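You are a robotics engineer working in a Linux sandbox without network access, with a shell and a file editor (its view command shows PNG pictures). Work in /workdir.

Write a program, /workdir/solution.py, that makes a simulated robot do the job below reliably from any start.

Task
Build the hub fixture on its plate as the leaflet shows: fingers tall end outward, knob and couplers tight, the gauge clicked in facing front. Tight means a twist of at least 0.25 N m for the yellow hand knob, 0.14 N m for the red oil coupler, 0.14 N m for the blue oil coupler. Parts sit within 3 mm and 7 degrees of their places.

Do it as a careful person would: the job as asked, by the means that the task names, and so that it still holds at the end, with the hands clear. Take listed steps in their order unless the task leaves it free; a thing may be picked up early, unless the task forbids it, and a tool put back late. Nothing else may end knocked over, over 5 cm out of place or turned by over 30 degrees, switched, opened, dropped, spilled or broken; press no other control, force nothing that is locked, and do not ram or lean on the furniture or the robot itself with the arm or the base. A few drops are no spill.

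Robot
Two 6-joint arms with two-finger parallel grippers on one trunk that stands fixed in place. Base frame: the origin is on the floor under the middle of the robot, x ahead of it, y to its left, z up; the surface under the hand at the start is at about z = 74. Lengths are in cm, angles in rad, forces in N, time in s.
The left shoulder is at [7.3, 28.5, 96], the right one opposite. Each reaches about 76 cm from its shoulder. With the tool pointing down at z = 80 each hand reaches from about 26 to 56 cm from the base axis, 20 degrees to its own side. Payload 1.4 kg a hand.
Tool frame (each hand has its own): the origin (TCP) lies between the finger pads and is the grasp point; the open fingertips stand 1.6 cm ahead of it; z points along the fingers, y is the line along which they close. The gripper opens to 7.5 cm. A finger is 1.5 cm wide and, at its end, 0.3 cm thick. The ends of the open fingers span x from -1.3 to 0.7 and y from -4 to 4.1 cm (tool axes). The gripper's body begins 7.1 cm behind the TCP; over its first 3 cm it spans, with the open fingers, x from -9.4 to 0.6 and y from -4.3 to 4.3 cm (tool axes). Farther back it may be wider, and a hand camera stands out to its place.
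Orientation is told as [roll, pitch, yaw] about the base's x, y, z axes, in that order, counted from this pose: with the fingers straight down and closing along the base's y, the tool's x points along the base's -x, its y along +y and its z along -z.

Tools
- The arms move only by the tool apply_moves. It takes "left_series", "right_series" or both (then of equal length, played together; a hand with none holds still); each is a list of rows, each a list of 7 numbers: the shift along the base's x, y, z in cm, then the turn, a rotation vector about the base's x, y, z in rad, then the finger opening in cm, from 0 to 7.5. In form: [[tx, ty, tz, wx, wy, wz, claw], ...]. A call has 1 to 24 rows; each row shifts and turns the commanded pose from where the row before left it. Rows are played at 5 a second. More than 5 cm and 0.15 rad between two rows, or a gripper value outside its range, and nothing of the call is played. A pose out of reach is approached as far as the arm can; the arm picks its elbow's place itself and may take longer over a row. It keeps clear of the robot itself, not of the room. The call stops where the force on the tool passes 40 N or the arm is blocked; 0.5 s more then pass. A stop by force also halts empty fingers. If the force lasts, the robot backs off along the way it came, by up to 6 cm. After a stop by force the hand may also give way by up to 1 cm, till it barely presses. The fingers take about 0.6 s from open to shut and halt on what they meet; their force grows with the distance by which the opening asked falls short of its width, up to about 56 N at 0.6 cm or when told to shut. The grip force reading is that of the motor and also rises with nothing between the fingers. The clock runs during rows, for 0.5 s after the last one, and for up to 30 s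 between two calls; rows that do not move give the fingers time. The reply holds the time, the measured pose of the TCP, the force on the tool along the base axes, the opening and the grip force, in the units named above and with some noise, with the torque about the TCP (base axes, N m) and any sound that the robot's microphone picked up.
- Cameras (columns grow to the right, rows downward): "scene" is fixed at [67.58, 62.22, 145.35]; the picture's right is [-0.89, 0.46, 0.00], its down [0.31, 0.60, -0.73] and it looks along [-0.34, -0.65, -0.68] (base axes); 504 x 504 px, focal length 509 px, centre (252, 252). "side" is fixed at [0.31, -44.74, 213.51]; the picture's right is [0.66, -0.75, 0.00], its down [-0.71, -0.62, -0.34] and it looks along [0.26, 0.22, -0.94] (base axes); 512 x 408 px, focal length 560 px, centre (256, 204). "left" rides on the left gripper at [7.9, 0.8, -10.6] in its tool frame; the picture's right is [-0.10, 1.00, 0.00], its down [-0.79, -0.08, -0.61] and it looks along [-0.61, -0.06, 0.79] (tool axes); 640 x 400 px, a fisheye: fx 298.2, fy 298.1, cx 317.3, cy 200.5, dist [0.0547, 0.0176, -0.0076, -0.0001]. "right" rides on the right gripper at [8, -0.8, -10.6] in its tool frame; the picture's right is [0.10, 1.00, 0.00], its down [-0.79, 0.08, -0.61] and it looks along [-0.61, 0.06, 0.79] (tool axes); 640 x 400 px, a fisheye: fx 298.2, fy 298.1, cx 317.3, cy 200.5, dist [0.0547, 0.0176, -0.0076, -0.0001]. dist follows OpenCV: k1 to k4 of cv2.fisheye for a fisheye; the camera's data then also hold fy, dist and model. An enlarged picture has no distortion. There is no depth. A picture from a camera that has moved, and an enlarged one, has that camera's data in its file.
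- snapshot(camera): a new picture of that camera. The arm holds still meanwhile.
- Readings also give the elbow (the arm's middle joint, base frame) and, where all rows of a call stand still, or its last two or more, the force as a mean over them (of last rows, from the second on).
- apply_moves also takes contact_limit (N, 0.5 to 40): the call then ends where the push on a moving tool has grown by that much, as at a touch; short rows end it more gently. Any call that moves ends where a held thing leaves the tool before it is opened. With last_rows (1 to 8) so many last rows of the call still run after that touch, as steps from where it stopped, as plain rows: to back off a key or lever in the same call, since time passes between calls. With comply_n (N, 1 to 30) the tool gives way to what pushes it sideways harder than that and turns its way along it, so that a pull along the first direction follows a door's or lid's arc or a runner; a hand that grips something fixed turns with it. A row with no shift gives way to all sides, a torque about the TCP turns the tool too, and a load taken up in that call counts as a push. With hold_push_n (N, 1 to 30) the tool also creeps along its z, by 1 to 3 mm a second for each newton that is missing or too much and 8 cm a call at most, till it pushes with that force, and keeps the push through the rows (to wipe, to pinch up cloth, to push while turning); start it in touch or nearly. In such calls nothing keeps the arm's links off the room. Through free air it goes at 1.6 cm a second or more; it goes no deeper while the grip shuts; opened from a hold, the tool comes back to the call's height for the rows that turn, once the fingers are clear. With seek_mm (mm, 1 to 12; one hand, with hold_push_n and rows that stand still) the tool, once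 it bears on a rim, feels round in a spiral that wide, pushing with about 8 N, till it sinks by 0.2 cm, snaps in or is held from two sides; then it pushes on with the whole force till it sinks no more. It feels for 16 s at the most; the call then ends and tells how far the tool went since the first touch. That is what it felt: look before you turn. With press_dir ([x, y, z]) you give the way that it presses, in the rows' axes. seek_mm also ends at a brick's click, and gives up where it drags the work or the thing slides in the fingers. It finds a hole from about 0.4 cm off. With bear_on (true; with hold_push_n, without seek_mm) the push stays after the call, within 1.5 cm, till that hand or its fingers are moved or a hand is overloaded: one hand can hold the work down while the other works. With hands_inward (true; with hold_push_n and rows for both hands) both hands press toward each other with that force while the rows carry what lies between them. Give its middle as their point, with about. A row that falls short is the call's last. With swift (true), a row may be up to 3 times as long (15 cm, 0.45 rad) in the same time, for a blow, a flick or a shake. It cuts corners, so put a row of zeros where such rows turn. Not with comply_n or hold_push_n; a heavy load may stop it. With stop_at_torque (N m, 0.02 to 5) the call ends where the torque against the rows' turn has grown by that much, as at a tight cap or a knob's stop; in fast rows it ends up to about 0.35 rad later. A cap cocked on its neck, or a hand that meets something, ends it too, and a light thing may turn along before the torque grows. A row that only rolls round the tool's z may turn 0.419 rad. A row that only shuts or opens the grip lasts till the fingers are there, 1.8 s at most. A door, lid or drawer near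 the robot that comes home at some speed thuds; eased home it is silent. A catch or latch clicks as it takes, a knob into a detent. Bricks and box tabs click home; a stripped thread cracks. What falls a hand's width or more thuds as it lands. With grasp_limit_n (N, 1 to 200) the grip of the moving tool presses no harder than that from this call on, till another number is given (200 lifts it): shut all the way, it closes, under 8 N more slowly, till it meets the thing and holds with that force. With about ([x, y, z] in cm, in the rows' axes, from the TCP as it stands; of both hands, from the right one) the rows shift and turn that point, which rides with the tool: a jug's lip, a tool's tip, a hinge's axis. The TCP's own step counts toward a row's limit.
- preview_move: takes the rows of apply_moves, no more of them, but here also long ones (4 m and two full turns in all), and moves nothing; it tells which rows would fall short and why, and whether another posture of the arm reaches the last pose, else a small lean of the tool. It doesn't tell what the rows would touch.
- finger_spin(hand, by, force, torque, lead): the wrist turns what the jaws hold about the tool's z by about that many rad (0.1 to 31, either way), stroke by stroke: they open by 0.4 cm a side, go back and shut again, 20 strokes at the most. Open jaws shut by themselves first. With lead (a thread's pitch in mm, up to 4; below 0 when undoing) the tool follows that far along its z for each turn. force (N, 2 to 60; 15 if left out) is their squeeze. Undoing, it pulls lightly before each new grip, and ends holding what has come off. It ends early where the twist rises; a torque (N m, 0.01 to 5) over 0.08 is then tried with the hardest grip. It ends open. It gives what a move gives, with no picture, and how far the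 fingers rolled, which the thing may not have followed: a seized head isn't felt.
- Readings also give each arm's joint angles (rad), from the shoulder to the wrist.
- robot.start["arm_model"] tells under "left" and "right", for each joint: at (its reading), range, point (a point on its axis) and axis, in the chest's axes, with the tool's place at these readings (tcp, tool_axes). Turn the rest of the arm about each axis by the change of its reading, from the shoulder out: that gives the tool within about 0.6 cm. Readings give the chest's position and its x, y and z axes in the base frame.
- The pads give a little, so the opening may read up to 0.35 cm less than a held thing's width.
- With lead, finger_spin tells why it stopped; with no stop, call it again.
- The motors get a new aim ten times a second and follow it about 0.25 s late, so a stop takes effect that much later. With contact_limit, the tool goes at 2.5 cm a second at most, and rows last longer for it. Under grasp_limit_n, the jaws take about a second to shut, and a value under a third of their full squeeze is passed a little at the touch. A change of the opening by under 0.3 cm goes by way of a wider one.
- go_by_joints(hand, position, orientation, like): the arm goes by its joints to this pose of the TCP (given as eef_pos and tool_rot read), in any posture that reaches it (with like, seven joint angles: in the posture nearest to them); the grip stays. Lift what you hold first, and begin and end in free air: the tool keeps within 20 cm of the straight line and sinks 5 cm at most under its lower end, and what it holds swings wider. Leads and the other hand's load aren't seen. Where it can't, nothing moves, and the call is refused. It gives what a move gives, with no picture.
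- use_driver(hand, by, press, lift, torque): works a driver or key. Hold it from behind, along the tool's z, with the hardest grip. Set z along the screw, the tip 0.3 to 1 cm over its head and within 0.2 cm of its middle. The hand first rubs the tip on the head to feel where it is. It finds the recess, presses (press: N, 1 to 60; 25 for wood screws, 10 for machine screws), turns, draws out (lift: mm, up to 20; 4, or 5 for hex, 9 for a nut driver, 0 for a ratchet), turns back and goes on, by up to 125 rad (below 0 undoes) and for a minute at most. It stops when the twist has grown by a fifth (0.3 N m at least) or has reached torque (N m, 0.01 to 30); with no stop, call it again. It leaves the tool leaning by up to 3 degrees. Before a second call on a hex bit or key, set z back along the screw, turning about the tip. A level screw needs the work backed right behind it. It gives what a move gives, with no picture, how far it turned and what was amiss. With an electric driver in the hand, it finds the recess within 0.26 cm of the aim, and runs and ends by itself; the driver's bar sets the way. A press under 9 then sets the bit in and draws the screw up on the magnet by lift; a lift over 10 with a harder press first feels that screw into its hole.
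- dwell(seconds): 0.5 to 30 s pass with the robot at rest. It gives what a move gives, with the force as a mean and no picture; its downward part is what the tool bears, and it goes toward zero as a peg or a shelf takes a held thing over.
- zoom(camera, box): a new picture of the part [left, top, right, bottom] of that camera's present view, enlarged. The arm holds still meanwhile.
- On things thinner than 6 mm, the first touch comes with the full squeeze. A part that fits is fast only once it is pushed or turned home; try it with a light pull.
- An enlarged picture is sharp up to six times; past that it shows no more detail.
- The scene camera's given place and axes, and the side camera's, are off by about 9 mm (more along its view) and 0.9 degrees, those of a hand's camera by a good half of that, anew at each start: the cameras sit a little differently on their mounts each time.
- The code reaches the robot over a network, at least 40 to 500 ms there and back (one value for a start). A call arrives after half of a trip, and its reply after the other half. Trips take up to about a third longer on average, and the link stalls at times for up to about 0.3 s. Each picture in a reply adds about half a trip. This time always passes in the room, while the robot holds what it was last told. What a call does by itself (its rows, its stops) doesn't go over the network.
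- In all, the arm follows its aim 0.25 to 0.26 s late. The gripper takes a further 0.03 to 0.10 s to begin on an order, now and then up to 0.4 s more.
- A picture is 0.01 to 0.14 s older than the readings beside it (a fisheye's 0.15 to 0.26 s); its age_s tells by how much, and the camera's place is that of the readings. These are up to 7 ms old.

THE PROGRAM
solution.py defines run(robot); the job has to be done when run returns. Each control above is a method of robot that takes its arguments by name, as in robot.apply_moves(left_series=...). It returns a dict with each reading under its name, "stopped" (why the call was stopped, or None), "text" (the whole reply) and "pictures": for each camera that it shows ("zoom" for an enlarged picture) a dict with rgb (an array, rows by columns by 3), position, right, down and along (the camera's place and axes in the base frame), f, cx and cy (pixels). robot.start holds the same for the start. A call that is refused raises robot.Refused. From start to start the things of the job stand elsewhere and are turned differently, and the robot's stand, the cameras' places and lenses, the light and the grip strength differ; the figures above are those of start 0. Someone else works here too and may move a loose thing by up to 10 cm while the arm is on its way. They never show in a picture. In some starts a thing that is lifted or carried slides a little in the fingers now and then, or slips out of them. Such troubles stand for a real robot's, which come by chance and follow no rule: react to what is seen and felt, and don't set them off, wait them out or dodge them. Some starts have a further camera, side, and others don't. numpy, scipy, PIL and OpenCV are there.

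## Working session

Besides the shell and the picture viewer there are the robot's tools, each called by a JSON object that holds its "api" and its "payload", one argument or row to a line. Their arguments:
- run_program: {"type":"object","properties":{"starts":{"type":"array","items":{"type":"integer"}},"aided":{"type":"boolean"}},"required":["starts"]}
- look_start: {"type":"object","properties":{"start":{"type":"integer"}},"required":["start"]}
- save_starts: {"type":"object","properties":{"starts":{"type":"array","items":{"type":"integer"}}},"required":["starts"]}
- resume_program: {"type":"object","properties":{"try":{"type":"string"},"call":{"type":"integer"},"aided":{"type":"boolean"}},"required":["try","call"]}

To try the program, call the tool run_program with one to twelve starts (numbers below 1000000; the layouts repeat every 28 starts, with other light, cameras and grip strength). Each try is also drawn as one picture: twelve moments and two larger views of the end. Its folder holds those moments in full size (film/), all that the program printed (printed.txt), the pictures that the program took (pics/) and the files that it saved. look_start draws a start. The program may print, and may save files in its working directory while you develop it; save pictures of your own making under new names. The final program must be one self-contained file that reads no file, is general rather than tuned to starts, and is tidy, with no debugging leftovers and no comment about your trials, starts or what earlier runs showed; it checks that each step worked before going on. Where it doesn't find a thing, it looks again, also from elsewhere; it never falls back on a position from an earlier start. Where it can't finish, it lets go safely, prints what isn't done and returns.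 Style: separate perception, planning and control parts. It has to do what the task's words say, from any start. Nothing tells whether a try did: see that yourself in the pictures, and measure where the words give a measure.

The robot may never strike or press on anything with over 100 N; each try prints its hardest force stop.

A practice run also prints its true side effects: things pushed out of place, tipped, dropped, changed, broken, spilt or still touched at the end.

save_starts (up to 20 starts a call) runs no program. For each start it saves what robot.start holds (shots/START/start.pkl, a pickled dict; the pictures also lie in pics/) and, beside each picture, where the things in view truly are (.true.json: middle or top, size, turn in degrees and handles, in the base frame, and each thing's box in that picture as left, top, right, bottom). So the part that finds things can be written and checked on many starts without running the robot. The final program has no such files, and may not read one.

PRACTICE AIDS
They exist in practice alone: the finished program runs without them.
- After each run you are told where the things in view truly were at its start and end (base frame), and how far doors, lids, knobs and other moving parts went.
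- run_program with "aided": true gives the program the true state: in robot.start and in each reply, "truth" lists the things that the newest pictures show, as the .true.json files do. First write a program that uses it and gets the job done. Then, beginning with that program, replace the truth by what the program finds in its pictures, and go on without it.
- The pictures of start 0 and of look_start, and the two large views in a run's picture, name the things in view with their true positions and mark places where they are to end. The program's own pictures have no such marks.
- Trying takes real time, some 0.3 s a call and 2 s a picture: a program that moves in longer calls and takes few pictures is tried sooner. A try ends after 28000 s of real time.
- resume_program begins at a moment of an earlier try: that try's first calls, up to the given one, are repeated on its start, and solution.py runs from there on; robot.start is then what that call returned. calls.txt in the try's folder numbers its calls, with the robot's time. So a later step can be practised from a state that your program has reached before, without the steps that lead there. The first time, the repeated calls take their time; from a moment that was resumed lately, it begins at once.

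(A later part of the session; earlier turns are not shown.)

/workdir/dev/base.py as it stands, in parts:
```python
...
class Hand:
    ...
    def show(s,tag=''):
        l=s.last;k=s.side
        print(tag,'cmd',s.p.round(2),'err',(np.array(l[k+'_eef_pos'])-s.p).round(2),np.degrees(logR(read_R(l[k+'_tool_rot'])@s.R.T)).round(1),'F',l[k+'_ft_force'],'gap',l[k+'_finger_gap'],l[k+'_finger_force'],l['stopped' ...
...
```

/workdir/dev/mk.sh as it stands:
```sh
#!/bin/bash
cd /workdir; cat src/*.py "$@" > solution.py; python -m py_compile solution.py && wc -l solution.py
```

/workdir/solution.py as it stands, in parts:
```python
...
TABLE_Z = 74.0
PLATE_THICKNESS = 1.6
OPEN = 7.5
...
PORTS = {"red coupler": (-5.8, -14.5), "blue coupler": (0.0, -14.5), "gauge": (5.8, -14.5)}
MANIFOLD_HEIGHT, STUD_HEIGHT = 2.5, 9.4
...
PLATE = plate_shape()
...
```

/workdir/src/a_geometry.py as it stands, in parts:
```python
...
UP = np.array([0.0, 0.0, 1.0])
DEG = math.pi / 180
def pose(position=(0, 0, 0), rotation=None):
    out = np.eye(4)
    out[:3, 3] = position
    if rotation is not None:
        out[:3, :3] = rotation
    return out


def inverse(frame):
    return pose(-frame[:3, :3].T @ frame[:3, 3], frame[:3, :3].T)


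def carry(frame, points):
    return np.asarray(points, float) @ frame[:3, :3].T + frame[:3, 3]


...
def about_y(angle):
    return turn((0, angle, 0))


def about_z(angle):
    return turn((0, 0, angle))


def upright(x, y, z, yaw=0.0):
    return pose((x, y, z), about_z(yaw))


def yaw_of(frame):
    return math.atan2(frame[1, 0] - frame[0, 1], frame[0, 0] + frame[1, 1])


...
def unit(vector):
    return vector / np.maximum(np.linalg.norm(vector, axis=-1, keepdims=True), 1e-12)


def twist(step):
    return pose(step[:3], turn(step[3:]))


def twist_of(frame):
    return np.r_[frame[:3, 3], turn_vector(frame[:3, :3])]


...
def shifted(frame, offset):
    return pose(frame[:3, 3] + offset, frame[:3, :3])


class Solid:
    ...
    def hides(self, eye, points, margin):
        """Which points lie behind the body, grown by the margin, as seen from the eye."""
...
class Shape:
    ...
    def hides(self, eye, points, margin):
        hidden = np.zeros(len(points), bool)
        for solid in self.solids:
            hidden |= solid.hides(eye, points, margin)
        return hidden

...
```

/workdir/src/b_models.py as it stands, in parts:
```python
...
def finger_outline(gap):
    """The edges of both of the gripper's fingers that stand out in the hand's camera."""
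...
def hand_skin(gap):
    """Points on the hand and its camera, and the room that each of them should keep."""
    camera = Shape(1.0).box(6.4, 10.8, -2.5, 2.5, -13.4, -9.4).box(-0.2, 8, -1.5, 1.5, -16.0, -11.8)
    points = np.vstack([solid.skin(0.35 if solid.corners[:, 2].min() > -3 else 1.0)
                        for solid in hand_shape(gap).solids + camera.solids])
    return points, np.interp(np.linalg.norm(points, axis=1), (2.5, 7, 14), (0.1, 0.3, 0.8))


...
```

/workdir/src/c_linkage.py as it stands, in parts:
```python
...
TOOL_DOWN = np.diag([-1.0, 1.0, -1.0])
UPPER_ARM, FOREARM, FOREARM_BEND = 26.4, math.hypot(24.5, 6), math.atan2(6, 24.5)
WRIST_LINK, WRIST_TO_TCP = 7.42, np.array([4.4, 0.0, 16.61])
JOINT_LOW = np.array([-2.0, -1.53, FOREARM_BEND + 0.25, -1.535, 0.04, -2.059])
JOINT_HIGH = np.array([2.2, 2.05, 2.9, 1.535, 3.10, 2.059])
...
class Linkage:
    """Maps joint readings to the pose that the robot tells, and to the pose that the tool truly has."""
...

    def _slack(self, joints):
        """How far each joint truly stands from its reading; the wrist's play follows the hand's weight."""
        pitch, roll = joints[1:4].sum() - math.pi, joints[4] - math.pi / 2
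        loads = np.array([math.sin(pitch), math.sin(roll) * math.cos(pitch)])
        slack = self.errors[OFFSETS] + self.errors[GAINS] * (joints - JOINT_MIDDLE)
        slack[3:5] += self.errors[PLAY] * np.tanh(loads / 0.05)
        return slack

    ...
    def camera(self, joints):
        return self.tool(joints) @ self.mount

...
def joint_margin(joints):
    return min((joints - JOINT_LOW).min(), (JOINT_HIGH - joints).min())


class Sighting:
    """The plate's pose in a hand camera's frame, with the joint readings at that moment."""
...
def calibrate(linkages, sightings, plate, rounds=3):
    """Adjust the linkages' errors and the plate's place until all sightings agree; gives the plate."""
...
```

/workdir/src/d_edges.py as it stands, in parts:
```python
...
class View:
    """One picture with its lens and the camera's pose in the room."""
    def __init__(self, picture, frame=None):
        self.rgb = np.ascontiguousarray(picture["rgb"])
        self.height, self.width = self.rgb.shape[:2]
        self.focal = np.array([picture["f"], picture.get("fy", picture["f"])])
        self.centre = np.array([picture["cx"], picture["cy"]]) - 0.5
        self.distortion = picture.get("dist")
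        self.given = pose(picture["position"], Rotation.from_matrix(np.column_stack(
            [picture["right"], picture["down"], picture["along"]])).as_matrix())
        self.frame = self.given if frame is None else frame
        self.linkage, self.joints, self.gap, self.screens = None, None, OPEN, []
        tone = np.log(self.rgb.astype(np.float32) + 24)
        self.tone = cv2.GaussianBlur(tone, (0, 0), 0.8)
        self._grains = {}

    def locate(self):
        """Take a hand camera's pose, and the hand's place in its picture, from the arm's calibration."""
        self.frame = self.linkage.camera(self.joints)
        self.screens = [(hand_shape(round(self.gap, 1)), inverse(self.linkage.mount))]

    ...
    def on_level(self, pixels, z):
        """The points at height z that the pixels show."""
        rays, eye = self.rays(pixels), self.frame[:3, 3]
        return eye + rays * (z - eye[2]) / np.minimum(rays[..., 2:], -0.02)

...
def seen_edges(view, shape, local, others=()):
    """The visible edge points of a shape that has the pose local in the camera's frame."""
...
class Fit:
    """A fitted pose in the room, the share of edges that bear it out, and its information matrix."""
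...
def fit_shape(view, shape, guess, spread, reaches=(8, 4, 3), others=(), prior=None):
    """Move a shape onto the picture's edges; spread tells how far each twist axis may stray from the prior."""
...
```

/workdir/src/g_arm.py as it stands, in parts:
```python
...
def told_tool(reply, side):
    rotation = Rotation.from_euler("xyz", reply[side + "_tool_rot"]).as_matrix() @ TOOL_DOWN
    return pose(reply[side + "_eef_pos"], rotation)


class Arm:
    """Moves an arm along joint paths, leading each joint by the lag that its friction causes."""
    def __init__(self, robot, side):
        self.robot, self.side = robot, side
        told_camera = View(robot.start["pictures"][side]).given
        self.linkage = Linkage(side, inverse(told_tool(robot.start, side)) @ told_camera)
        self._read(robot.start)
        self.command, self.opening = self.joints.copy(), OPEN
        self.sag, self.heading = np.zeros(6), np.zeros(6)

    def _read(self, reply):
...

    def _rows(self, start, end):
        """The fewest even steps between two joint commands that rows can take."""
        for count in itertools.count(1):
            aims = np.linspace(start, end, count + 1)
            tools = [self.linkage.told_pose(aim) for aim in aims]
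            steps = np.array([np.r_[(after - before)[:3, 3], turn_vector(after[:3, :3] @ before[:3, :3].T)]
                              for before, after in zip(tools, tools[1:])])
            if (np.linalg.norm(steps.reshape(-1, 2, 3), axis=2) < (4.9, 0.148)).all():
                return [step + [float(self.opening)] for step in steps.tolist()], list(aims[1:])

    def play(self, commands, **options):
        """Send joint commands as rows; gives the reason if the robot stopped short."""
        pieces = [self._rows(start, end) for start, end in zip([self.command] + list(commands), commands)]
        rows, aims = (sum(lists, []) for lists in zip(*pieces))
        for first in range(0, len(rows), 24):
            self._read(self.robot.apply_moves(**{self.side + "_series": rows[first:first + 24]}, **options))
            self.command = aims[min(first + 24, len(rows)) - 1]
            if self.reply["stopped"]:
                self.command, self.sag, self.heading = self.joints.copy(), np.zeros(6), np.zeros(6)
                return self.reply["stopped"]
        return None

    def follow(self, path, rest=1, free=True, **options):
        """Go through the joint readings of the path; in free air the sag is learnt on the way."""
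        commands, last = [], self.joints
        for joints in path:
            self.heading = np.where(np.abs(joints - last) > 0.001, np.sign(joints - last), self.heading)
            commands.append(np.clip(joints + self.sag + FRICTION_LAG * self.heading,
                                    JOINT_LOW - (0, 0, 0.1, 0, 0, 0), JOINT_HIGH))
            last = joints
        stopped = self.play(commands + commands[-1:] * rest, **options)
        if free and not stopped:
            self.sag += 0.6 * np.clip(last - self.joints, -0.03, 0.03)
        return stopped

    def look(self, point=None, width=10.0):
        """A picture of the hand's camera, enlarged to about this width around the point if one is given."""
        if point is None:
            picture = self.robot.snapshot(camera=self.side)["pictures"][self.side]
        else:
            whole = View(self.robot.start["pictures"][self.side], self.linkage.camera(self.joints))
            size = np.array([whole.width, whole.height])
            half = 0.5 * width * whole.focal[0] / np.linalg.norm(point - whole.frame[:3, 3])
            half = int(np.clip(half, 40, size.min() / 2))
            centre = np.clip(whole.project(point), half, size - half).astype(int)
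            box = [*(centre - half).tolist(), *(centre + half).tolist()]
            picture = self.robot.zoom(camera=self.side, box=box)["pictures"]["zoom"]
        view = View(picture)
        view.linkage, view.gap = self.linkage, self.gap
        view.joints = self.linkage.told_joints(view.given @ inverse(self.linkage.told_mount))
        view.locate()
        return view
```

```bash
cd /workdir && python - <<'E'
p='/workdir/src/c_linkage.py';s=open(p).read()
s=s.replace('''    def _slack(self, joints):''','''    def limbs(self, joints):
        """Middles of balls of about 5 cm radius that hold the forearm and the wrist."""
        angles = np.array([joints[1], joints[1] + joints[2] - FOREARM_BEND, joints[1:4].sum()])
        axes = np.c_[np.sin(angles), 0 * angles, np.cos(angles)]
        elbow, fore, wrist = np.cumsum(axes * [[UPPER_ARM], [FOREARM], [WRIST_LINK]], axis=0) + (2, 0, 0)
        motor = wrist + 5 * np.array([-axes[2, 2], 0, axes[2, 0]])
        return self.shoulder + np.vstack([np.linspace(elbow, fore, 4), wrist, motor]) @ about_z(
            self.mirror * joints[0]).T

    def _slack(self, joints):''')
open(p,'w').write(s)
p='/workdir/src/d_edges.py';s=open(p).read()
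s=s.replace('''        tone = np.log(self.rgb.astype(np.float32) + 24)
        self.tone = cv2.GaussianBlur(tone, (0, 0), 0.8)
        self._grains = {}
''','''        self.forget()

    def forget(self):
        """Drop what can be worked out from the picture again."""
        self._tone, self._grains = None, {}

    @property
    def tone(self):
        if self._tone is None:
            self._tone = cv2.GaussianBlur(np.log(self.rgb.astype(np.float32) + 24), (0, 0), 0.8)
        return self._tone
''')
open(p,'w').write(s)
E
cat > src/e_scene.py <<'E'
# =============================================================================
# The scene as far as it is known
# =============================================================================

class Thing:
    """A shape at its place in the room; a part also has a kind."""

    def __init__(self, shape, frame, kind=None):
        self.shape, self.kind, self.fitted = shape, kind, False
        self.move(frame)

    def move(self, frame):
        corners = carry(frame, self.shape.corners)
        self.frame, self.back, self.low, self.high = frame, inverse(frame), corners.min(axis=0), corners.max(axis=0)

    @property
    def middle(self):
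        return (self.low + self.high) / 2


class Scene:
    def __init__(self):
        self.fixed, self.parts = {"beam": Thing(BEAM, np.eye(4))}, []

    @property
    def plate(self):
        return self.fixed["plate"].frame

    def set_plate(self, frame):
        """Put the plate at this pose, and the things around it where they belong on the bench."""
        self.fixed["plate"] = Thing(PLATE, frame)
        for name, (shape, x, y) in BENCH_PLAN.items():
            self.fixed[name] = Thing(shape, frame @ pose((x, y, -PLATE_THICKNESS)))

    def things(self, skip=()):
        return [thing for thing in [*self.fixed.values(), *self.parts] if thing not in skip]

    def room(self, points, wanted, skip=(), enough=2.0):
        """The least distance from the points to anything, less what each wants; at most enough."""
        room = min(enough, (points[:, 2] - wanted).min() - TABLE_Z)
        low, high = (points - wanted[:, None]).min(axis=0), (points + wanted[:, None]).max(axis=0)
        for thing in self.things(skip):
            if max((thing.low - high).max(), (low - thing.high).max()) < room:
                near = points[:, 2] - wanted < thing.high[2] + room
                room = thing.shape.room(carry(thing.back, points[near]), wanted[near], room)
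        return room

    def screens(self, view, point, skip=(), width=3.0):
        """The things that may stand between a camera and what lies within width of a point."""
        eye = view.frame[:3, 3]
        line = np.linspace(point, eye, 25)
        return [(thing.shape, thing.frame) for thing in self.things(skip)
                if np.maximum(thing.low - line, line - thing.high).max(axis=1).min() < width]

    def hidden(self, eye, points, skip=()):
        hidden = np.zeros(len(points), bool)
        for thing in self.things(skip):
            hidden |= thing.shape.hides(carry(thing.back, eye), carry(thing.back, points), 0.1)
        return hidden


E
cat > src/g_planning.py <<'E'
# =============================================================================
# Planning: postures, routes and viewpoints
# =============================================================================

CAMERA_TILT = 37.6 * DEG
PARKED = np.array([-0.35, -0.25, 1.6, 1.5, 1.57, 0.0])


def tool_pose(position, yaw, tilt=0.0):
    """Fingers down, their back toward yaw, their tips swung that way by tilt."""
    return pose(position, about_z(yaw) @ about_y(-tilt) @ TOOL_DOWN)


def posture_room(scene, linkage, joints, gap, load=None, skip=(), enough=2.0):
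    """The room that is left around the arm, the hand and its load (points in the tool frame)."""
    tool = linkage.tool(joints)
    points, wanted = hand_skin(round(gap * 2 + 0.49) / 2)
    room = scene.room(carry(tool, points), wanted, skip, enough)
    if load is not None:
        room = scene.room(carry(tool, load), np.zeros(len(load)), skip, room)
    limbs = linkage.limbs(joints)
    return scene.room(limbs, np.full(len(limbs), 5.0), skip, room)


def joint_line(start, end, step=0.1):
    return list(np.linspace(start, end, 1 + max(1, math.ceil(np.abs(end - start).max() / step)))[1:])


def plan_route(scene, linkage, start, goal, gap, load=None, skip=()):
    """A joint path that rises as far as it must to keep clear of everything; else the one with most room."""
    def raised(joints, height):
        tool = linkage.tool(joints)
        inward = unit((linkage.shoulder - tool[:3, 3]) * (1, 1, 0))
        for share in (0, 0.2, 0.4, 0.7):
            higher = linkage.joints(shifted(tool, height * (UP + share * inward)))
            if joint_margin(higher) > 0:
                return higher
        return np.clip(joints - (0, height / 50, 0, 0, 0, 0), JOINT_LOW, JOINT_HIGH)

    def room(joints):
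        return posture_room(scene, linkage, joints, gap, load, skip, 2.5)

    wanted, best = min(2.5, room(start), room(goal)) - 0.2, (-np.inf, None)
    for height in (0, 4, 8, 13, 19):
        corners = [start, raised(start, height), raised(goal, height), goal] if height else [start, goal]
        path = sum((joint_line(*leg) for leg in zip(corners, corners[1:])), [])
        least = min(room(joints) for before, after in zip([start] + path, path)
                    for joints in ((before + after) / 2, after))
        if least >= wanted:
            return path
        best = max(best, (least, path), key=lambda entry: entry[0])
    return best[1]


def plan_view(scene, linkage, target, distance, elevation, swing, gap=OPEN, skip=()):
    """Joints for a clear look at the target: as nearly as may be from this elevation and this far off the arm's heading."""
    heading = math.atan2(*(target - linkage.shoulder)[1::-1])
    choices = itertools.product(np.arange(-12, 13) * 15 * DEG, np.arange(35, 106, 10) * DEG, (1.0, 1.25, 0.85))
    for turn_by, rise, scale in sorted(choices, key=lambda choice: abs(choice[0] - swing)
                                       + 2.5 * abs(choice[1] - elevation) + 2 * abs(choice[2] - 1)):
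        azimuth = heading + turn_by
        eye = target + scale * distance * about_z(azimuth) @ (-math.cos(rise), 0, math.sin(rise))
        tool = tool_pose((0, 0, 0), azimuth, math.pi / 2 - rise - CAMERA_TILT + 20 * DEG)
        tool = shifted(tool, eye - carry(tool, linkage.mount[:3, 3]))
        joints = linkage.joints(tool)
        if (joint_margin(joints) > 0.08 and tool[2, 3] > TABLE_Z + 10
                and np.linalg.norm((tool[:3, 3] - linkage.shoulder)[:2]) > 20
                and not scene.hidden(eye, target[None], skip)[0]
                and posture_room(scene, linkage, joints, gap, enough=2.5) >= 2.5):
            return joints
    return None


E
git mv 2>/dev/null; mv src/g_arm.py src/i_arm.py
python - <<'E'
p='/workdir/src/i_arm.py';s=open(p).read()
s=s.replace('''        told_camera = View(robot.start["pictures"][side]).given
        self.linkage = Linkage(side, inverse(told_tool(robot.start, side)) @ told_camera)
''','''        self.lens = View(robot.start["pictures"][side])
        self.linkage = Linkage(side, inverse(told_tool(robot.start, side)) @ self.lens.given)
''')
s=s.replace('''            whole = View(self.robot.start["pictures"][self.side], self.linkage.camera(self.joints))
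''','''            whole = self.lens
            whole.frame = self.linkage.camera(self.joints)
''')
s=s.replace('''        if free and not stopped:
            self.sag += 0.6 * np.clip(last - self.joints, -0.03, 0.03)
        return stopped
''','''        if free and not stopped:
            if np.abs(last - self.joints).max() > 0.06:
                self.resume()
            else:
                self.sag += 0.6 * (last - self.joints)
        return stopped
''')
s=s.replace('''                self.command, self.sag, self.heading = self.joints.copy(), np.zeros(6), np.zeros(6)
                return''','''                self.resume()
                return''')
s=s.replace('''    def _rows(self, start, end):''','''    def resume(self):
        """Go on from where the arm stands, as the robot does after it has cut a call short."""
        self.command, self.sag, self.heading = self.joints.copy(), np.zeros(6), np.zeros(6)

    def _rows(self, start, end):''')
s=s.replace('''        self.command, self.opening = self.joints.copy(), OPEN
        self.sag, self.heading = np.zeros(6), np.zeros(6)
''','''        self.opening = OPEN
        self.resume()
''')
open(p,'w').write(s.rstrip()+'\n\n\n')
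E
cat > src/f_finding.py <<'E'
# =============================================================================
# Perception: finding the plate and the parts
# =============================================================================

def blob_middles(mask, least=12):
    count, _, stats, middles = cv2.connectedComponentsWithStats(mask.astype(np.uint8))
    return [middles[index] for index in range(1, count) if stats[index, cv2.CC_STAT_AREA] >= least]


def find_plate(view):
    """Fit the plate wherever a red and a blue mark lie as its two ringed ports do; gives the best fit."""
    red, green, blue = np.moveaxis(view.rgb.astype(float) + 8, 2, 0)
    level, best = TABLE_Z + PLATE_THICKNESS + MANIFOLD_HEIGHT, Fit(None)
    for pair in itertools.product(blob_middles((red > 1.6 * green) & (red > 1.5 * blue)),
                                  blob_middles((blue > 1.7 * red) & (blue > 1.25 * green))):
        near, middle = view.on_level(np.array(pair), level)
        yaw = math.atan2(*(middle - near)[1::-1])
        if 4.3 < np.linalg.norm(middle - near) < 7.5 and abs(yaw) < 0.8:
            guess = upright(*middle, yaw) @ inverse(pose((*PORTS["blue coupler"], MANIFOLD_HEIGHT)))
            fit = fit_shape(view, PLATE, guess, [2, 2, 2, 0.08, 0.08, 0.1], (24, 16, 8, 4, 3))
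            best = max(best, fit, key=lambda fit: fit.support * fit.count)
    return best


def measure_mount(view, tool):
    """Learn from the gripper's fingers in the picture how the camera sits on the hand."""
    view.screens, linkage = [], view.linkage
    fit = fit_shape(view, finger_outline(view.gap), tool, [0.6] * 3 + [0.008] * 3, (40, 24, 16, 8, 4, 3))
    if fit.support < 0.6:
        return False
    mount = inverse(fit.frame) @ view.frame
    slopes = np.stack([twist_of(mount @ twist(-step) @ inverse(mount)) for step in 1e-4 * np.eye(6)], axis=1) / 1e-4
    linkage.mount_seen = twist_of(inverse(linkage.told_mount) @ mount)
    linkage.mount_information = 0.3 * slopes.T @ fit.information @ slopes
    return True


E
cat > src/k_job.py <<'E'
# =============================================================================
# The job
# =============================================================================

class Trouble(Exception):
    """A step that cannot be done as planned."""


class Workshop:
    """Both arms and the scene: moving about, looking and calibrating."""

    def __init__(self, robot):
        self.arms = [Arm(robot, "right"), Arm(robot, "left")]
        self.scene, self.sightings, self.views, self.busy = Scene(), [], [], None

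    def travel(self, arm, goal, load=None, skip=()):
        """Take an arm through free air, with the other one out of the way."""
        if self.busy not in (None, arm):
            self.park(self.busy)
        self.busy = arm
        for _ in range(3):
            gap = max(arm.gap, arm.opening)
            arm.follow(plan_route(self.scene, arm.linkage, arm.joints, goal, gap, load, skip))
            if np.abs(arm.joints - goal).max() < 0.06:
                return
            print("travel short", arm.side, arm.reply["stopped"], (arm.joints - goal).round(2), goal.round(2))  #D
        raise Trouble(f"the {arm.side} arm does not get where it should")

    def park(self, arm):
        self.busy = None
        self.travel(arm, PARKED)
        self.busy = None

    def note_plate(self, view, fit):
        if fit.support > 0.55 and fit.count > 200:
            self.sightings.append(Sighting(view.linkage, view.joints, inverse(view.frame) @ fit.frame, fit.information))
            plate = self.scene.plate if "plate" in self.scene.fixed else upright(
                *fit.frame[:2, 3], TABLE_Z + PLATE_THICKNESS, yaw_of(fit.frame))
            self.scene.set_plate(calibrate([arm.linkage for arm in self.arms], self.sightings, plate, 2))
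            return True
        return False

    def sight_plate(self, arm):
        view = arm.look()
        self.views.append(view)
        fit = Fit(None)
        if "plate" in self.scene.fixed:
            fit = fit_shape(view, PLATE, self.scene.plate, [1] * 3 + [0.03] * 3, (16, 8, 4, 3))
        if fit.support < 0.7:
            fit = max(fit, find_plate(view), key=lambda fit: fit.support * fit.count)
        view.forget()
        note(view, "plate", [(PLATE, fit.frame)], fit.support, fit.count)  #D
        return self.note_plate(view, fit)

    def set_up(self, arm):
        """Find the plate with this arm's camera, then calibrate the arm by views of it from all round."""
        linkage = arm.linkage
        for yaw, reach in itertools.product((0.55, 0.2, 0.9), (28, 36)):
            place = linkage.shoulder + about_z(linkage.mirror * yaw) @ (reach, 0, 3)
            self.travel(arm, linkage.joints(tool_pose(place, 0.5 * linkage.mirror * yaw, 0.15)))
            if not linkage.mount_information.any():
                measure_mount(arm.look(carry(arm.tool, (0, 0, -0.5)), 14), arm.tool)
            if self.sight_plate(arm) and linkage.mount_information.any():
                break
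        else:
            raise Trouble("the plate is not to be seen")
        for distance, elevation, swing in ((32, 60, 0), (27, 75, 50), (30, 80, 105), (26, 50, 30), (25, 80, 0),
                                           (26, 50, -30), (27, 75, -50), (30, 80, -105)):
            joints = plan_view(self.scene, linkage, carry(self.scene.plate, (0, -4, 0.5)),
                               distance, elevation * DEG, swing * DEG)
            if joints is not None:
                self.travel(arm, joints)
                self.sight_plate(arm)

    def sweep(self, arm, spots, swing=0.0):
        """Look down at these spots of the bench, given in the plate's axes."""
        for x, y in spots:
            target = carry(self.scene.plate, (x, y, 1 - PLATE_THICKNESS + 0.5))
            joints = plan_view(self.scene, arm.linkage, target, 31, 85 * DEG,
                               swing - math.atan2(*(target - arm.linkage.shoulder)[1::-1]),
                               skip=[self.scene.fixed["plate"], self.scene.fixed["rack"], self.scene.fixed["spare rack"]])
            if joints is not None:
                self.travel(arm, joints)
                self.sight_plate(arm)
            else:  #D
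                print("no view", x, y)  #D

    def survey(self):
        right, left = self.arms
        self.park(left)
        self.set_up(right)
        self.sweep(right, [(12, -17), (12, -40), (-3, -44), (-3, -25), (-18, -40), (-18, -14)])
        self.set_up(left)
        self.sweep(left, [(12, 8), (12, 33), (-3, 38), (-3, 17), (-18, 30), (-18, 6)])


E
cat > dev/hooks.py <<'E'
import pickle,time,os
np.set_printoptions(precision=3,suppress=True,linewidth=200)
_notes=[0]
def note(view,tag,items,*info,others=()):
    im=cv2.resize(view.rgb[...,::-1],None,fx=1,fy=1);im=cv2.LUT(im,(255*(np.arange(256)/255)**0.8).astype(np.uint8))
    for k,(shape,frame) in enumerate(items):
        if frame is None: continue
        _,px,_,_=seen_edges(view,shape,inverse(view.frame)@frame,others)
        for p in px: cv2.circle(im,(int(round(p[0]*16)),int(round(p[1]*16))),13,[(0,255,0),(0,0,255),(255,0,255),(0,255,255)][k%4],-1,cv2.LINE_AA,4)
    cv2.putText(im,f'{_notes[0]} c{Spy.calls} {tag} '+' '.join(f'{x:.2f}' if isinstance(x,float) else str(x) for x in info),(4,18),0,0.6,(0,255,255),2)
    os.makedirs('n',exist_ok=True);cv2.imwrite(f'n/{_notes[0]:03d}_{tag.replace(" ","_")}.jpg',im);_notes[0]+=1
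def log(*a):
    with open('log.txt','a') as f: print(f'[{Spy.calls}]',*[f'{x:.2f}' if isinstance(x,float) else x for x in a],file=f)
class Spy:
    calls=0;robot=None
    def __getattr__(self,name):
        if name.startswith('__'): raise AttributeError(name)
        f=getattr(Spy.robot,name)
        if not callable(f) or name=='Refused': return f
        def call(**k):
            r=f(**k);Spy.calls+=1
            if r.get('stopped'): log('  stopped:',name,r['stopped'])
            return r
        return call
_named={k:v for k,v in globals().items() if isinstance(v,(Shape,Kind))}
_named.update({k+'.shape':v.shape for k,v in list(_named.items()) if isinstance(v,Kind)})
_ids={id(v):k for k,v in _named.items()}
class _P(pickle.Pickler):
    def persistent_id(self,o):
        if isinstance(o,View): o.forget()
        if isinstance(o,Spy): return 'spy'
        if isinstance(o,type) and o.__name__ in globals() and globals()[o.__name__] is o: return 'class:'+o.__name__
        return _ids.get(id(o))
class _U(pickle.Unpickler):
    def persistent_load(self,k): return Spy() if k=='spy' else globals()[k[6:]] if k.startswith('class:') else _named[k]
def checkpoint(state,tag=''):
    with open(f'state_{Spy.calls}.pkl','wb') as f: _P(f).dump((Spy.calls,state))
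    log('checkpoint',tag,'cpu',time.process_time())
def restore(path):
    Spy.calls,state=_U(open(path,'rb')).load();return state
E
cat > dev/e7.py <<'E'
def run(robot):
    Spy.robot=robot;t0=time.time();w=Workshop(Spy());w.survey();w.park(w.busy)
    w.truth=robot.start.get('truth');checkpoint(w);print(len(w.sightings),len(w.views),w.scene.plate[:3,3],Spy.calls,'real',round(time.time()-t0),'cpu',round(time.process_time()))
E
cat > dev/lib.py <<'E'
import glob,os,sys,pickle,json,time
exec(''.join(open(f).read() for f in sorted(glob.glob('/workdir/src/*.py'))+['/workdir/dev/hooks.py']))
def load_pic(path):
    p=json.load(open(path+'.json'));p['rgb']=cv2.imread(path+'.png')[...,::-1];return p
def overlay(view,items,scale=1,others=(),img=None):
    im=cv2.resize(view.rgb[...,::-1],None,fx=scale,fy=scale,interpolation=cv2.INTER_CUBIC) if img is None else img
    for k,(shape,frame) in enumerate(items):
        _,px,_,_=seen_edges(view,shape,inverse(view.frame)@frame,others)
        for p in (px+0.5)*scale-0.5: cv2.circle(im,(int(round(p[0]*16)),int(round(p[1]*16))),12,[(0,255,0),(0,0,255),(255,0,255),(0,255,255)][k%4],-1,cv2.LINE_AA,4)
    return im
def tile(ims,out,cols=3,size=None):
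    if size: ims=[cv2.resize(a,None,fx=size/max(a.shape[:2]),fy=size/max(a.shape[:2]),interpolation=cv2.INTER_AREA) for a in ims]
    h=max(a.shape[0] for a in ims);w=max(a.shape[1] for a in ims)
    ims=[cv2.copyMakeBorder(a,0,h-a.shape[0],0,w-a.shape[1],0) for a in ims]
    while len(ims)%cols: ims.append(np.zeros_like(ims[0]))
    cv2.imwrite(out,np.vstack([np.hstack(ims[k:k+cols]) for k in range(0,len(ims),cols)]))
def label(im,t): cv2.putText(im,str(t),(4,16),0,0.5,(0,255,255),1);return im
def load_log(path):
    d=pickle.load(open(path,'rb'));Ls={}
    for k,x in d['links'].items(): L=Linkage.__new__(Linkage);L.__dict__.update(x);Ls[k]=L
    V=[]
    for t,x in d['views']:
        x.pop('tone',None);v=View.__new__(View);v.__dict__.update(x);v.linkage=Ls[v.side];v.locate();v.tag=t;v.forget();V.append(v)
    d['V']=V;d['L']=Ls;return d
def last_state(run):
    return restore(max(glob.glob(f'/workdir/runs/{run}/state_*.pkl'),key=lambda p:int(p.split('_')[-1][:-4])))
E
cat > dev/show.py <<'E'
# show.py run first last [cols size]: tile the annotated pictures of a run
import sys,glob,cv2,numpy as np
run=glob.glob('/workdir/runs/'+sys.argv[1]+'*')[0];sel=sys.argv[2];cols=int(sys.argv[3]) if len(sys.argv)>3 else 4;size=int(sys.argv[4]) if len(sys.argv)>4 else 400
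fs=sorted(glob.glob(run+'/n/*.jpg'))
if sel[0].isalpha(): fs=[f for f in fs if sel in f.split('/')[-1]]
elif ':' in sel: a,b=sel.split(':');fs=fs[int(a or 0):int(b) if b else None]
else: fs=[fs[int(i)] for i in sel.split(',')]
ims=[cv2.imread(f) for f in fs];ims=[cv2.resize(a,None,fx=size/max(a.shape[:2]),fy=size/max(a.shape[:2]),interpolation=cv2.INTER_AREA) for a in ims]
h=max(a.shape[0] for a in ims);w=max(a.shape[1] for a in ims);ims=[cv2.copyMakeBorder(a,0,h-a.shape[0],0,w-a.shape[1],0) for a in ims]
while len(ims)%cols: ims.append(np.zeros_like(ims[0]))
cv2.imwrite('/workdir/w/a.png',np.vstack([np.hstack(ims[k:k+cols]) for k in range(0,len(ims),cols)]))
E
dev/mk.sh dev/hooks.py dev/e7.py; cat > w/t.py <<'E'
exec(open('dev/lib.py').read())
d=load_log('runs/014_start0/log.pkl');L=d['L']['right'];s=Scene();s.set_plate(upright(43,-12,76))
print(L.tool(PARKED)[:3,3],joint_margin(PARKED))
t=time.time();q=plan_view(s,L,carry(s.plate,(0,-4,0.5)),30,80*DEG,105*DEG);print(q,time.time()-t)
t=time.time();p=plan_route(s,L,PARKED,q,7.5);print(len(p),time.time()-t)
E
OMP_NUM_THREADS=1 python w/t.py
```

```text
1099 solution.py
[ 23.922 -37.005 107.527] 0.03499999999999992
[ 0.501  0.42   1.463  1.198  1.589 -1.735] 0.030643224716186523
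18 0.04369688034057617
```

{"api": "run_program", "payload": {
  "starts": [0,16,21,22,9,25],
  "aided": true
}}

```text
start 0: the program ran to its end; ended at 112 s after 74 calls; force stops 0; side effects: none; picture: runs/015_start0/film.png
truly, at the start (base frame, cm): steel dowel middle [28.8, 6.6, 75.4], turned -17.0 degrees; brass stop pin middle [45.6, -33.4, 75.8], turned -6.0 degrees; steel dowel middle [22.0, -18.0, 75.4], turned -93.0 degrees; brass stop pin middle [30.8, -23.5, 75.8], turned 180.0 degrees; grey fixture body middle [48.6, 5.1, 75.6], turned -166.0 degrees; rest finger middle [34.0, -31.8, 75.7], turned 1.0 degrees; rest finger middle [33.2, -36.9, 75.7], turned -18.0 degrees; rest finger middle [39.8, -36.3, 75.7], turned 3.0 degrees; rest finger middle [40.5, -43.6, 75.7], turned -32.0 degrees; rest finger middle [55.4, -23.9, 75.7], turned -10.0 degrees; rest finger middle [50.1, -37.9, 75.7], turned -26.0 degrees; rest finger middle [58.2, -37.8, 75.7], turned 16.0 degrees; rest finger middle [49.3, -47.5, 75.7], turned -27.0 degrees; red spring middle [33.0, 10.3, 75.1], turned 8.0 degrees; slotted collet middle [50.1, 30.3, 75.7], turned 132.0 degrees; black spreader cone middle [23.1, -9.5, 75.2], turned -97.0 degrees
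truly, at the end (base frame, cm): steel dowel middle [28.8, 6.6, 75.4], turned -17.0 degrees; brass stop pin middle [45.6, -33.4, 75.8], turned -6.0 degrees; steel dowel middle [22.0, -18.0, 75.4], turned -93.0 degrees; brass stop pin middle [30.8, -23.5, 75.8], turned 180.0 degrees; grey fixture body middle [48.6, 5.1, 75.6], turned -166.0 degrees; rest finger middle [34.0, -31.8, 75.7], turned 1.0 degrees; rest finger middle [33.2, -36.9, 75.7], turned -18.0 degrees; rest finger middle [39.8, -36.3, 75.7], turned 3.0 degrees; rest finger middle [40.5, -43.6, 75.7], turned -32.0 degrees; rest finger middle [55.4, -23.9, 75.7], turned -10.0 degrees; rest finger middle [50.1, -37.9, 75.7], turned -26.0 degrees; rest finger middle [58.2, -37.8, 75.7], turned 16.0 degrees; rest finger middle [49.3, -47.5, 75.7], turned -27.0 degrees; red spring middle [33.0, 10.3, 75.1], turned 8.0 degrees; slotted collet middle [50.1, 30.3, 75.7], turned 132.0 degrees; black spreader cone middle [23.1, -9.5, 75.2], turned -97.0 degrees
29 34 [ 41.409 -11.534  76.   ] 74 real 104 cpu 18

start 16: the program ran to its end; ended at 110 s after 69 calls; force stops 0; side effects: none; picture: runs/015_start16/film.png
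truly, at the start (base frame, cm): steel dowel middle [33.8, -34.1, 75.4], turned 151.0 degrees; brass stop pin middle [36.8, -15.3, 74.7], turned -90.0 degrees; steel dowel middle [64.1, -29.1, 75.4], turned -138.0 degrees; brass stop pin middle [25.4, -13.2, 75.8], turned -62.0 degrees; grey fixture body middle [56.5, 4.7, 75.6], turned 127.0 degrees; rest finger middle [40.4, -39.2, 75.7], turned -23.0 degrees; rest finger middle [41.4, -43.0, 75.7], turned 23.0 degrees; rest finger middle [40.5, -49.1, 75.7], turned -17.0 degrees; rest finger middle [44.6, -57.6, 75.7], turned 14.0 degrees; rest finger middle [53.9, -41.4, 75.7], turned 20.0 degrees; rest finger middle [56.8, -47.5, 75.7], turned 24.0 degrees; rest finger middle [62.9, -41.7, 75.7], turned -14.0 degrees; rest finger middle [61.8, -48.3, 75.7], turned 7.0 degrees; red spring middle [38.1, -25.6, 75.1], turned 56.0 degrees; slotted collet middle [31.7, -6.6, 75.7], turned -76.0 degrees; black spreader cone middle [31.9, 0.7, 75.2], turned 60.0 degrees
truly, at the end (base frame, cm): steel dowel middle [33.8, -34.1, 75.4], turned 151.0 degrees; brass stop pin middle [36.8, -15.3, 74.7], turned -90.0 degrees; steel dowel middle [64.1, -29.1, 75.4], turned -138.0 degrees; brass stop pin middle [25.4, -13.2, 75.8], turned -62.0 degrees; grey fixture body middle [56.5, 4.7, 75.6], turned 127.0 degrees; rest finger middle [40.4, -39.2, 75.7], turned -23.0 degrees; rest finger middle [41.4, -43.0, 75.7], turned 23.0 degrees; rest finger middle [40.5, -49.1, 75.7], turned -17.0 degrees; rest finger middle [44.6, -57.6, 75.7], turned 14.0 degrees; rest finger middle [53.9, -41.4, 75.7], turned 20.0 degrees; rest finger middle [56.8, -47.5, 75.7], turned 24.0 degrees; rest finger middle [62.9, -41.7, 75.7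], turned -14.0 degrees; rest finger middle [61.8, -48.3, 75.7], turned 7.0 degrees; red spring middle [38.1, -25.6, 75.1], turned 56.0 degrees; slotted collet middle [31.7, -6.6, 75.7], turned -76.0 degrees; black spreader cone middle [31.9, 0.7, 75.2], turned 60.0 degrees
27 32 [ 46.569 -21.002  76.   ] 69 real 102 cpu 16

start 21: the program ran to its end; ended at 115 s after 73 calls; force stops 0; side effects: none; picture: runs/015_start21/film.png
truly, at the start (base frame, cm): steel dowel middle [44.5, 22.9, 75.4], turned -80.0 degrees; brass stop pin middle [45.9, -1.7, 75.8], turned 136.0 degrees; steel dowel middle [71.1, -6.7, 75.4], turned 25.0 degrees; brass stop pin middle [46.2, 27.4, 75.8], turned -51.0 degrees; grey fixture body middle [63.0, 29.5, 75.6], turned 90.0 degrees; rest finger middle [43.3, -5.3, 75.7], turned -17.0 degrees; rest finger middle [48.6, -22.0, 75.7], turned -38.0 degrees; rest finger middle [52.2, -16.2, 75.7], turned -4.0 degrees; rest finger middle [52.2, -26.9, 75.7], turned -6.0 degrees; rest finger middle [59.2, -13.6, 75.7], turned 29.0 degrees; rest finger middle [48.6, -9.9, 75.7], turned 10.0 degrees; rest finger middle [61.4, -20.7, 75.7], turned -1.0 degrees; rest finger middle [61.9, -31.9, 75.7], turned -27.0 degrees; red spring middle [68.7, 6.3, 75.1], turned -4.0 degrees; slotted collet middle [46.1, 15.4, 75.7], turned -90.0 degrees; black spreader cone middle [51.9, 36.1, 75.2], turned -59.0 degrees
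truly, at the end (base frame, cm): steel dowel middle [44.5, 22.9, 75.4], turned -80.0 degrees; brass stop pin middle [45.9, -1.7, 75.8], turned 136.0 degrees; steel dowel middle [71.1, -6.7, 75.4], turned 25.0 degrees; brass stop pin middle [46.2, 27.4, 75.8], turned -51.0 degrees; grey fixture body middle [63.0, 29.5, 75.6], turned 90.0 degrees; rest finger middle [43.3, -5.3, 75.7], turned -17.0 degrees; rest finger middle [48.6, -22.0, 75.7], turned -38.0 degrees; rest finger middle [52.2, -16.2, 75.7], turned -4.0 degrees; rest finger middle [52.2, -26.9, 75.7], turned -6.0 degrees; rest finger middle [59.2, -13.6, 75.7], turned 29.0 degrees; rest finger middle [48.6, -9.9, 75.7], turned 10.0 degrees; rest finger middle [61.4, -20.7, 75.7], turned -1.0 degrees; rest finger middle [61.9, -31.9, 75.7], turned -27.0 degrees; red spring middle [68.7, 6.3, 75.1], turned -4.0 degrees; slotted collet middle [46.1, 15.4, 75.7], turned -90.0 degrees; black spreader cone middle [51.9, 36.1, 75.2], turned -59.0 degrees
29 34 [58.715  9.138 76.   ] 73 real 107 cpu 19

start 22: the program crashed; ended at 65 s after 46 calls; force stops 0; side effects: none; picture: runs/015_start22/film.png
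truly, at the start (base frame, cm): steel dowel middle [25.9, 8.3, 75.4], turned 84.0 degrees; brass stop pin middle [20.4, -21.5, 75.8], turned 63.0 degrees; steel dowel middle [57.5, -29.6, 75.4], turned 179.0 degrees; brass stop pin middle [47.5, -43.9, 75.8], turned 3.0 degrees; grey fixture body middle [42.0, -4.0, 75.6], turned -4.0 degrees; rest finger middle [28.1, -32.2, 75.7], turned 2.0 degrees; rest finger middle [32.5, -46.2, 75.7], turned -27.0 degrees; rest finger middle [35.6, -53.5, 75.7], turned -10.0 degrees; rest finger middle [40.6, -49.3, 75.7], turned 23.0 degrees; rest finger middle [52.6, -39.0, 75.7], turned 3.0 degrees; rest finger middle [39.9, -41.6, 75.7], turned 34.0 degrees; rest finger middle [55.4, -45.5, 75.7], turned 12.0 degrees; rest finger middle [52.3, -53.8, 75.7], turned -26.0 degrees; red spring middle [30.8, -17.1, 75.1], turned 108.0 degrees; slotted collet middle [29.1, 3.1, 75.7], turned -105.0 degrees; black spreader cone middle [33.7, 11.0, 75.2], turned 52.0 degrees
truly, at the end (base frame, cm): steel dowel middle [25.9, 8.3, 75.4], turned 84.0 degrees; brass stop pin middle [20.4, -21.5, 75.8], turned 63.0 degrees; steel dowel middle [57.5, -29.6, 75.4], turned 179.0 degrees; brass stop pin middle [47.5, -43.9, 75.8], turned 3.0 degrees; grey fixture body middle [42.0, -4.0, 75.6], turned -4.0 degrees; rest finger middle [28.1, -32.2, 75.7], turned 2.0 degrees; rest finger middle [32.5, -46.2, 75.7], turned -27.0 degrees; rest finger middle [35.6, -53.5, 75.7], turned -10.0 degrees; rest finger middle [40.6, -49.3, 75.7], turned 23.0 degrees; rest finger middle [52.6, -39.0, 75.7], turned 3.0 degrees; rest finger middle [39.9, -41.6, 75.7], turned 34.0 degrees; rest finger middle [55.4, -45.5, 75.7], turned 12.0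 degrees; rest finger middle [52.3, -53.8, 75.7], turned -26.0 degrees; red spring middle [30.8, -17.1, 75.1], turned 108.0 degrees; slotted collet middle [29.1, 3.1, 75.7], turned -105.0 degrees; black spreader cone middle [33.7, 11.0, 75.2], turned 52.0 degrees
Traceback (most recent call last):
  File "solution.py", line 1098, in run
    Spy.robot=robot;t0=time.time();w=Workshop(Spy());w.survey();w.park(w.busy)
                                                     ~~~~~~~~^^
  File "solution.py", line 1053, in survey
    self.set_up(left)
    ~~~~~~~~~~~^^^^^^
  File "solution.py", line 1026, in set_up
    raise Trouble("the plate is not to be seen")
<run_path>.Trouble: the plate is not to be seen

start 9: the program crashed; ended at 74 s after 48 calls; force stops 0; side effects: none; picture: runs/015_start9/film.png
truly, at the start (base frame, cm): steel dowel middle [47.7, -6.3, 75.4], turned -54.0 degrees; brass stop pin middle [37.0, -22.0, 75.8], turned 107.0 degrees; steel dowel middle [48.4, -23.6, 75.4], turned 32.0 degrees; brass stop pin middle [59.3, -45.5, 75.8], turned 142.0 degrees; grey fixture body middle [62.5, 8.1, 75.6], turned -72.0 degrees; rest finger middle [54.7, -29.2, 75.7], turned 13.0 degrees; rest finger middle [64.3, -29.5, 75.7], turned -35.0 degrees; rest finger middle [55.5, -33.2, 75.7], turned 13.0 degrees; rest finger middle [54.9, -48.7, 75.7], turned 3.0 degrees; rest finger middle [55.3, -37.8, 75.7], turned 9.0 degrees; rest finger middle [65.3, -33.1, 75.7], turned 5.0 degrees; rest finger middle [49.1, -34.1, 75.7], turned -31.0 degrees; rest finger middle [67.3, -50.8, 75.7], turned -12.0 degrees; red spring middle [41.7, -24.4, 75.1], turned 69.0 degrees; slotted collet middle [60.2, 35.3, 75.7], turned -137.0 degrees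; black spreader cone middle [43.2, 11.4, 75.2], turned -162.0 degrees
truly, at the end (base frame, cm): steel dowel middle [47.7, -6.3, 75.4], turned -54.0 degrees; brass stop pin middle [37.0, -22.0, 75.8], turned 107.0 degrees; steel dowel middle [48.4, -23.6, 75.4], turned 32.0 degrees; brass stop pin middle [59.3, -45.5, 75.8], turned 142.0 degrees; grey fixture body middle [62.5, 8.1, 75.6], turned -72.0 degrees; rest finger middle [54.7, -29.2, 75.7], turned 13.0 degrees; rest finger middle [64.3, -29.5, 75.7], turned -35.0 degrees; rest finger middle [55.5, -33.2, 75.7], turned 13.0 degrees; rest finger middle [54.9, -48.7, 75.7], turned 3.0 degrees; rest finger middle [55.3, -37.8, 75.7], turned 9.0 degrees; rest finger middle [65.3, -33.1, 75.7], turned 5.0 degrees; rest finger middle [49.1, -34.1, 75.7], turned -31.0 degrees; rest finger middle [67.3, -50.8, 75.7], turned -12.0 degrees; red spring middle [41.7, -24.4, 75.1], turned 69.0 degrees; slotted collet middle [60.2, 35.3, 75.7], turned -137.0 degrees; black spreader cone middle [43.2, 11.4, 75.2], turned -162.0 degrees
Traceback (most recent call last):
  File "solution.py", line 1098, in run
    Spy.robot=robot;t0=time.time();w=Workshop(Spy());w.survey();w.park(w.busy)
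                                                     ~~~~~~~~^^
  File "solution.py", line 1053, in survey
    self.set_up(left)
    ~~~~~~~~~~~^^^^^^
  File "solution.py", line 1026, in set_up
    raise Trouble("the plate is not to be seen")
<run_path>.Trouble: the plate is not to be seen

start 25: the program crashed; ended at 17 s after 14 calls; force stops 0; side effects: none; picture: runs/015_start25/film.png
truly, at the start (base frame, cm): steel dowel middle [33.1, -24.0, 75.4], turned -72.0 degrees; brass stop pin middle [41.8, -13.3, 74.7], turned 87.0 degrees; steel dowel middle [32.9, 16.5, 75.4], turned 94.0 degrees; brass stop pin middle [51.5, -27.1, 75.8], turned -12.0 degrees; grey fixture body middle [51.8, 13.7, 75.6], turned 29.0 degrees; rest finger middle [57.2, -25.0, 75.7], turned -26.0 degrees; rest finger middle [47.8, -34.8, 75.7], turned -20.0 degrees; rest finger middle [61.3, -43.1, 75.7], turned 5.0 degrees; rest finger middle [61.2, -46.3, 75.7], turned -17.0 degrees; rest finger middle [46.2, -27.3, 75.7], turned -7.0 degrees; rest finger middle [63.0, -33.5, 75.7], turned 15.0 degrees; rest finger middle [57.7, -33.3, 75.7], turned 6.0 degrees; rest finger middle [47.1, -44.4, 75.7], turned -15.0 degrees; red spring middle [42.7, -5.0, 75.1], turned 127.0 degrees; slotted collet middle [62.2, 34.7, 75.7], turned 123.0 degrees; black spreader cone middle [36.8, 8.9, 75.2], turned -150.0 degrees
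truly, at the end (base frame, cm): steel dowel middle [33.1, -24.0, 75.4], turned -72.0 degrees; brass stop pin middle [41.8, -13.3, 74.7], turned 87.0 degrees; steel dowel middle [32.9, 16.5, 75.4], turned 94.0 degrees; brass stop pin middle [51.5, -27.1, 75.8], turned -12.0 degrees; grey fixture body middle [51.8, 13.7, 75.6], turned 29.0 degrees; rest finger middle [57.2, -25.0, 75.7], turned -26.0 degrees; rest finger middle [47.8, -34.8, 75.7], turned -20.0 degrees; rest finger middle [61.3, -43.1, 75.7], turned 5.0 degrees; rest finger middle [61.2, -46.3, 75.7], turned -17.0 degrees; rest finger middle [46.2, -27.3, 75.7], turned -7.0 degrees; rest finger middle [63.0, -33.5, 75.7], turned 15.0 degrees; rest finger middle [57.7, -33.3, 75.7], turned 6.0 degrees; rest finger middle [47.1, -44.4, 75.7], turned -15.0 degrees; red spring middle [42.7, -5.0, 75.1], turned 127.0 degrees; slotted collet middle [62.2, 34.7, 75.7], turned 123.0 degrees; black spreader cone middle [36.8, 8.9, 75.2], turned -150.0 degrees
Traceback (most recent call last):
  File "solution.py", line 1098, in run
    Spy.robot=robot;t0=time.time();w=Workshop(Spy());w.survey();w.park(w.busy)
                                                     ~~~~~~~~^^
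  File "solution.py", line 1051, in survey
    self.set_up(right)
    ~~~~~~~~~~~^^^^^^^
  File "solution.py", line 1026, in set_up
    raise Trouble("the plate is not to be seen")
<run_path>.Trouble: the plate is not to be seen
```

```bash
cd /workdir && ls runs/015_start25/pics | grep png | head -20 | tr '\n' ' '; ls runs/015_start25/n; cat > w/t.py <<'E'
exec(open('dev/lib.py').read())
ims=[]
for s in (25,9,22,0,16,21):
    zs=sorted(glob.glob(f'runs/015_start{s}/pics/*zoom.png'));print(s,len(zs))
    ims+=[cv2.imread(zs[0]),cv2.imread(zs[-1])]
tile(ims,'w/a.png',6,320)
E
OMP_NUM_THREADS=1 python w/t.py
```

```text
000_left.png 000_right.png 000_scene.png 000_side.png 004_zoom.png 005_right.png 007_right.png 009_right.png 012_right.png 014_right.png 016_right.png 000_plate.jpg
001_plate.jpg
002_plate.jpg
003_plate.jpg
004_plate.jpg
005_plate.jpg
25 1
9 2
22 2
0 2
16 2
21 2
```

View /workdir/w/a.png

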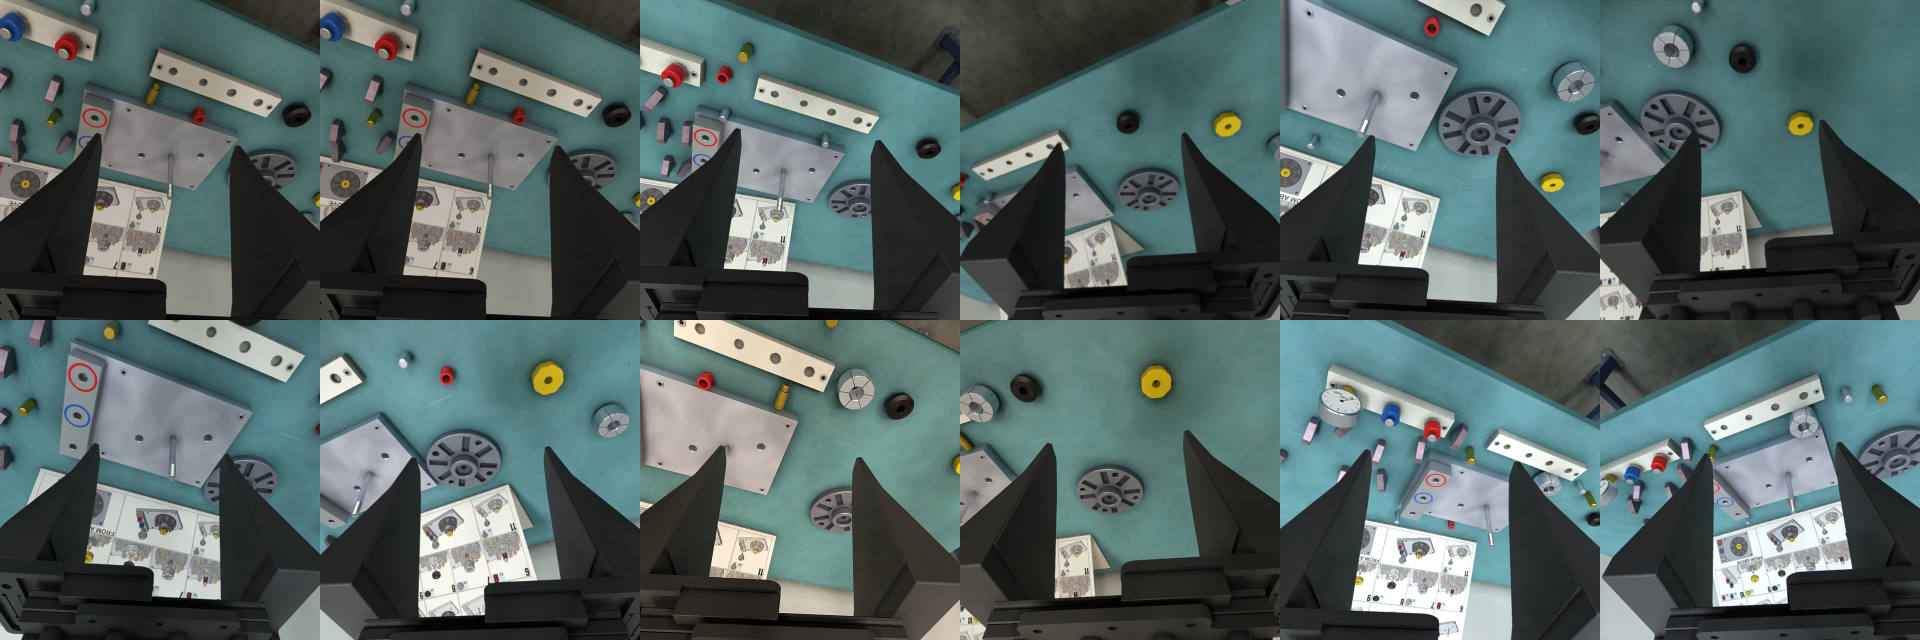

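```bash
cd /workdir && python dev/show.py 015_start25 0:6 3 520 && cp w/a.png w/b.png && python dev/show.py 015_start9 -6: 3 520 && python -c "
import cv2,numpy as np;cv2.imwrite('w/a.png',np.vstack([cv2.imread('w/b.png'),cv2.imread('w/a.png')]))"
```

```text
(no output)
```

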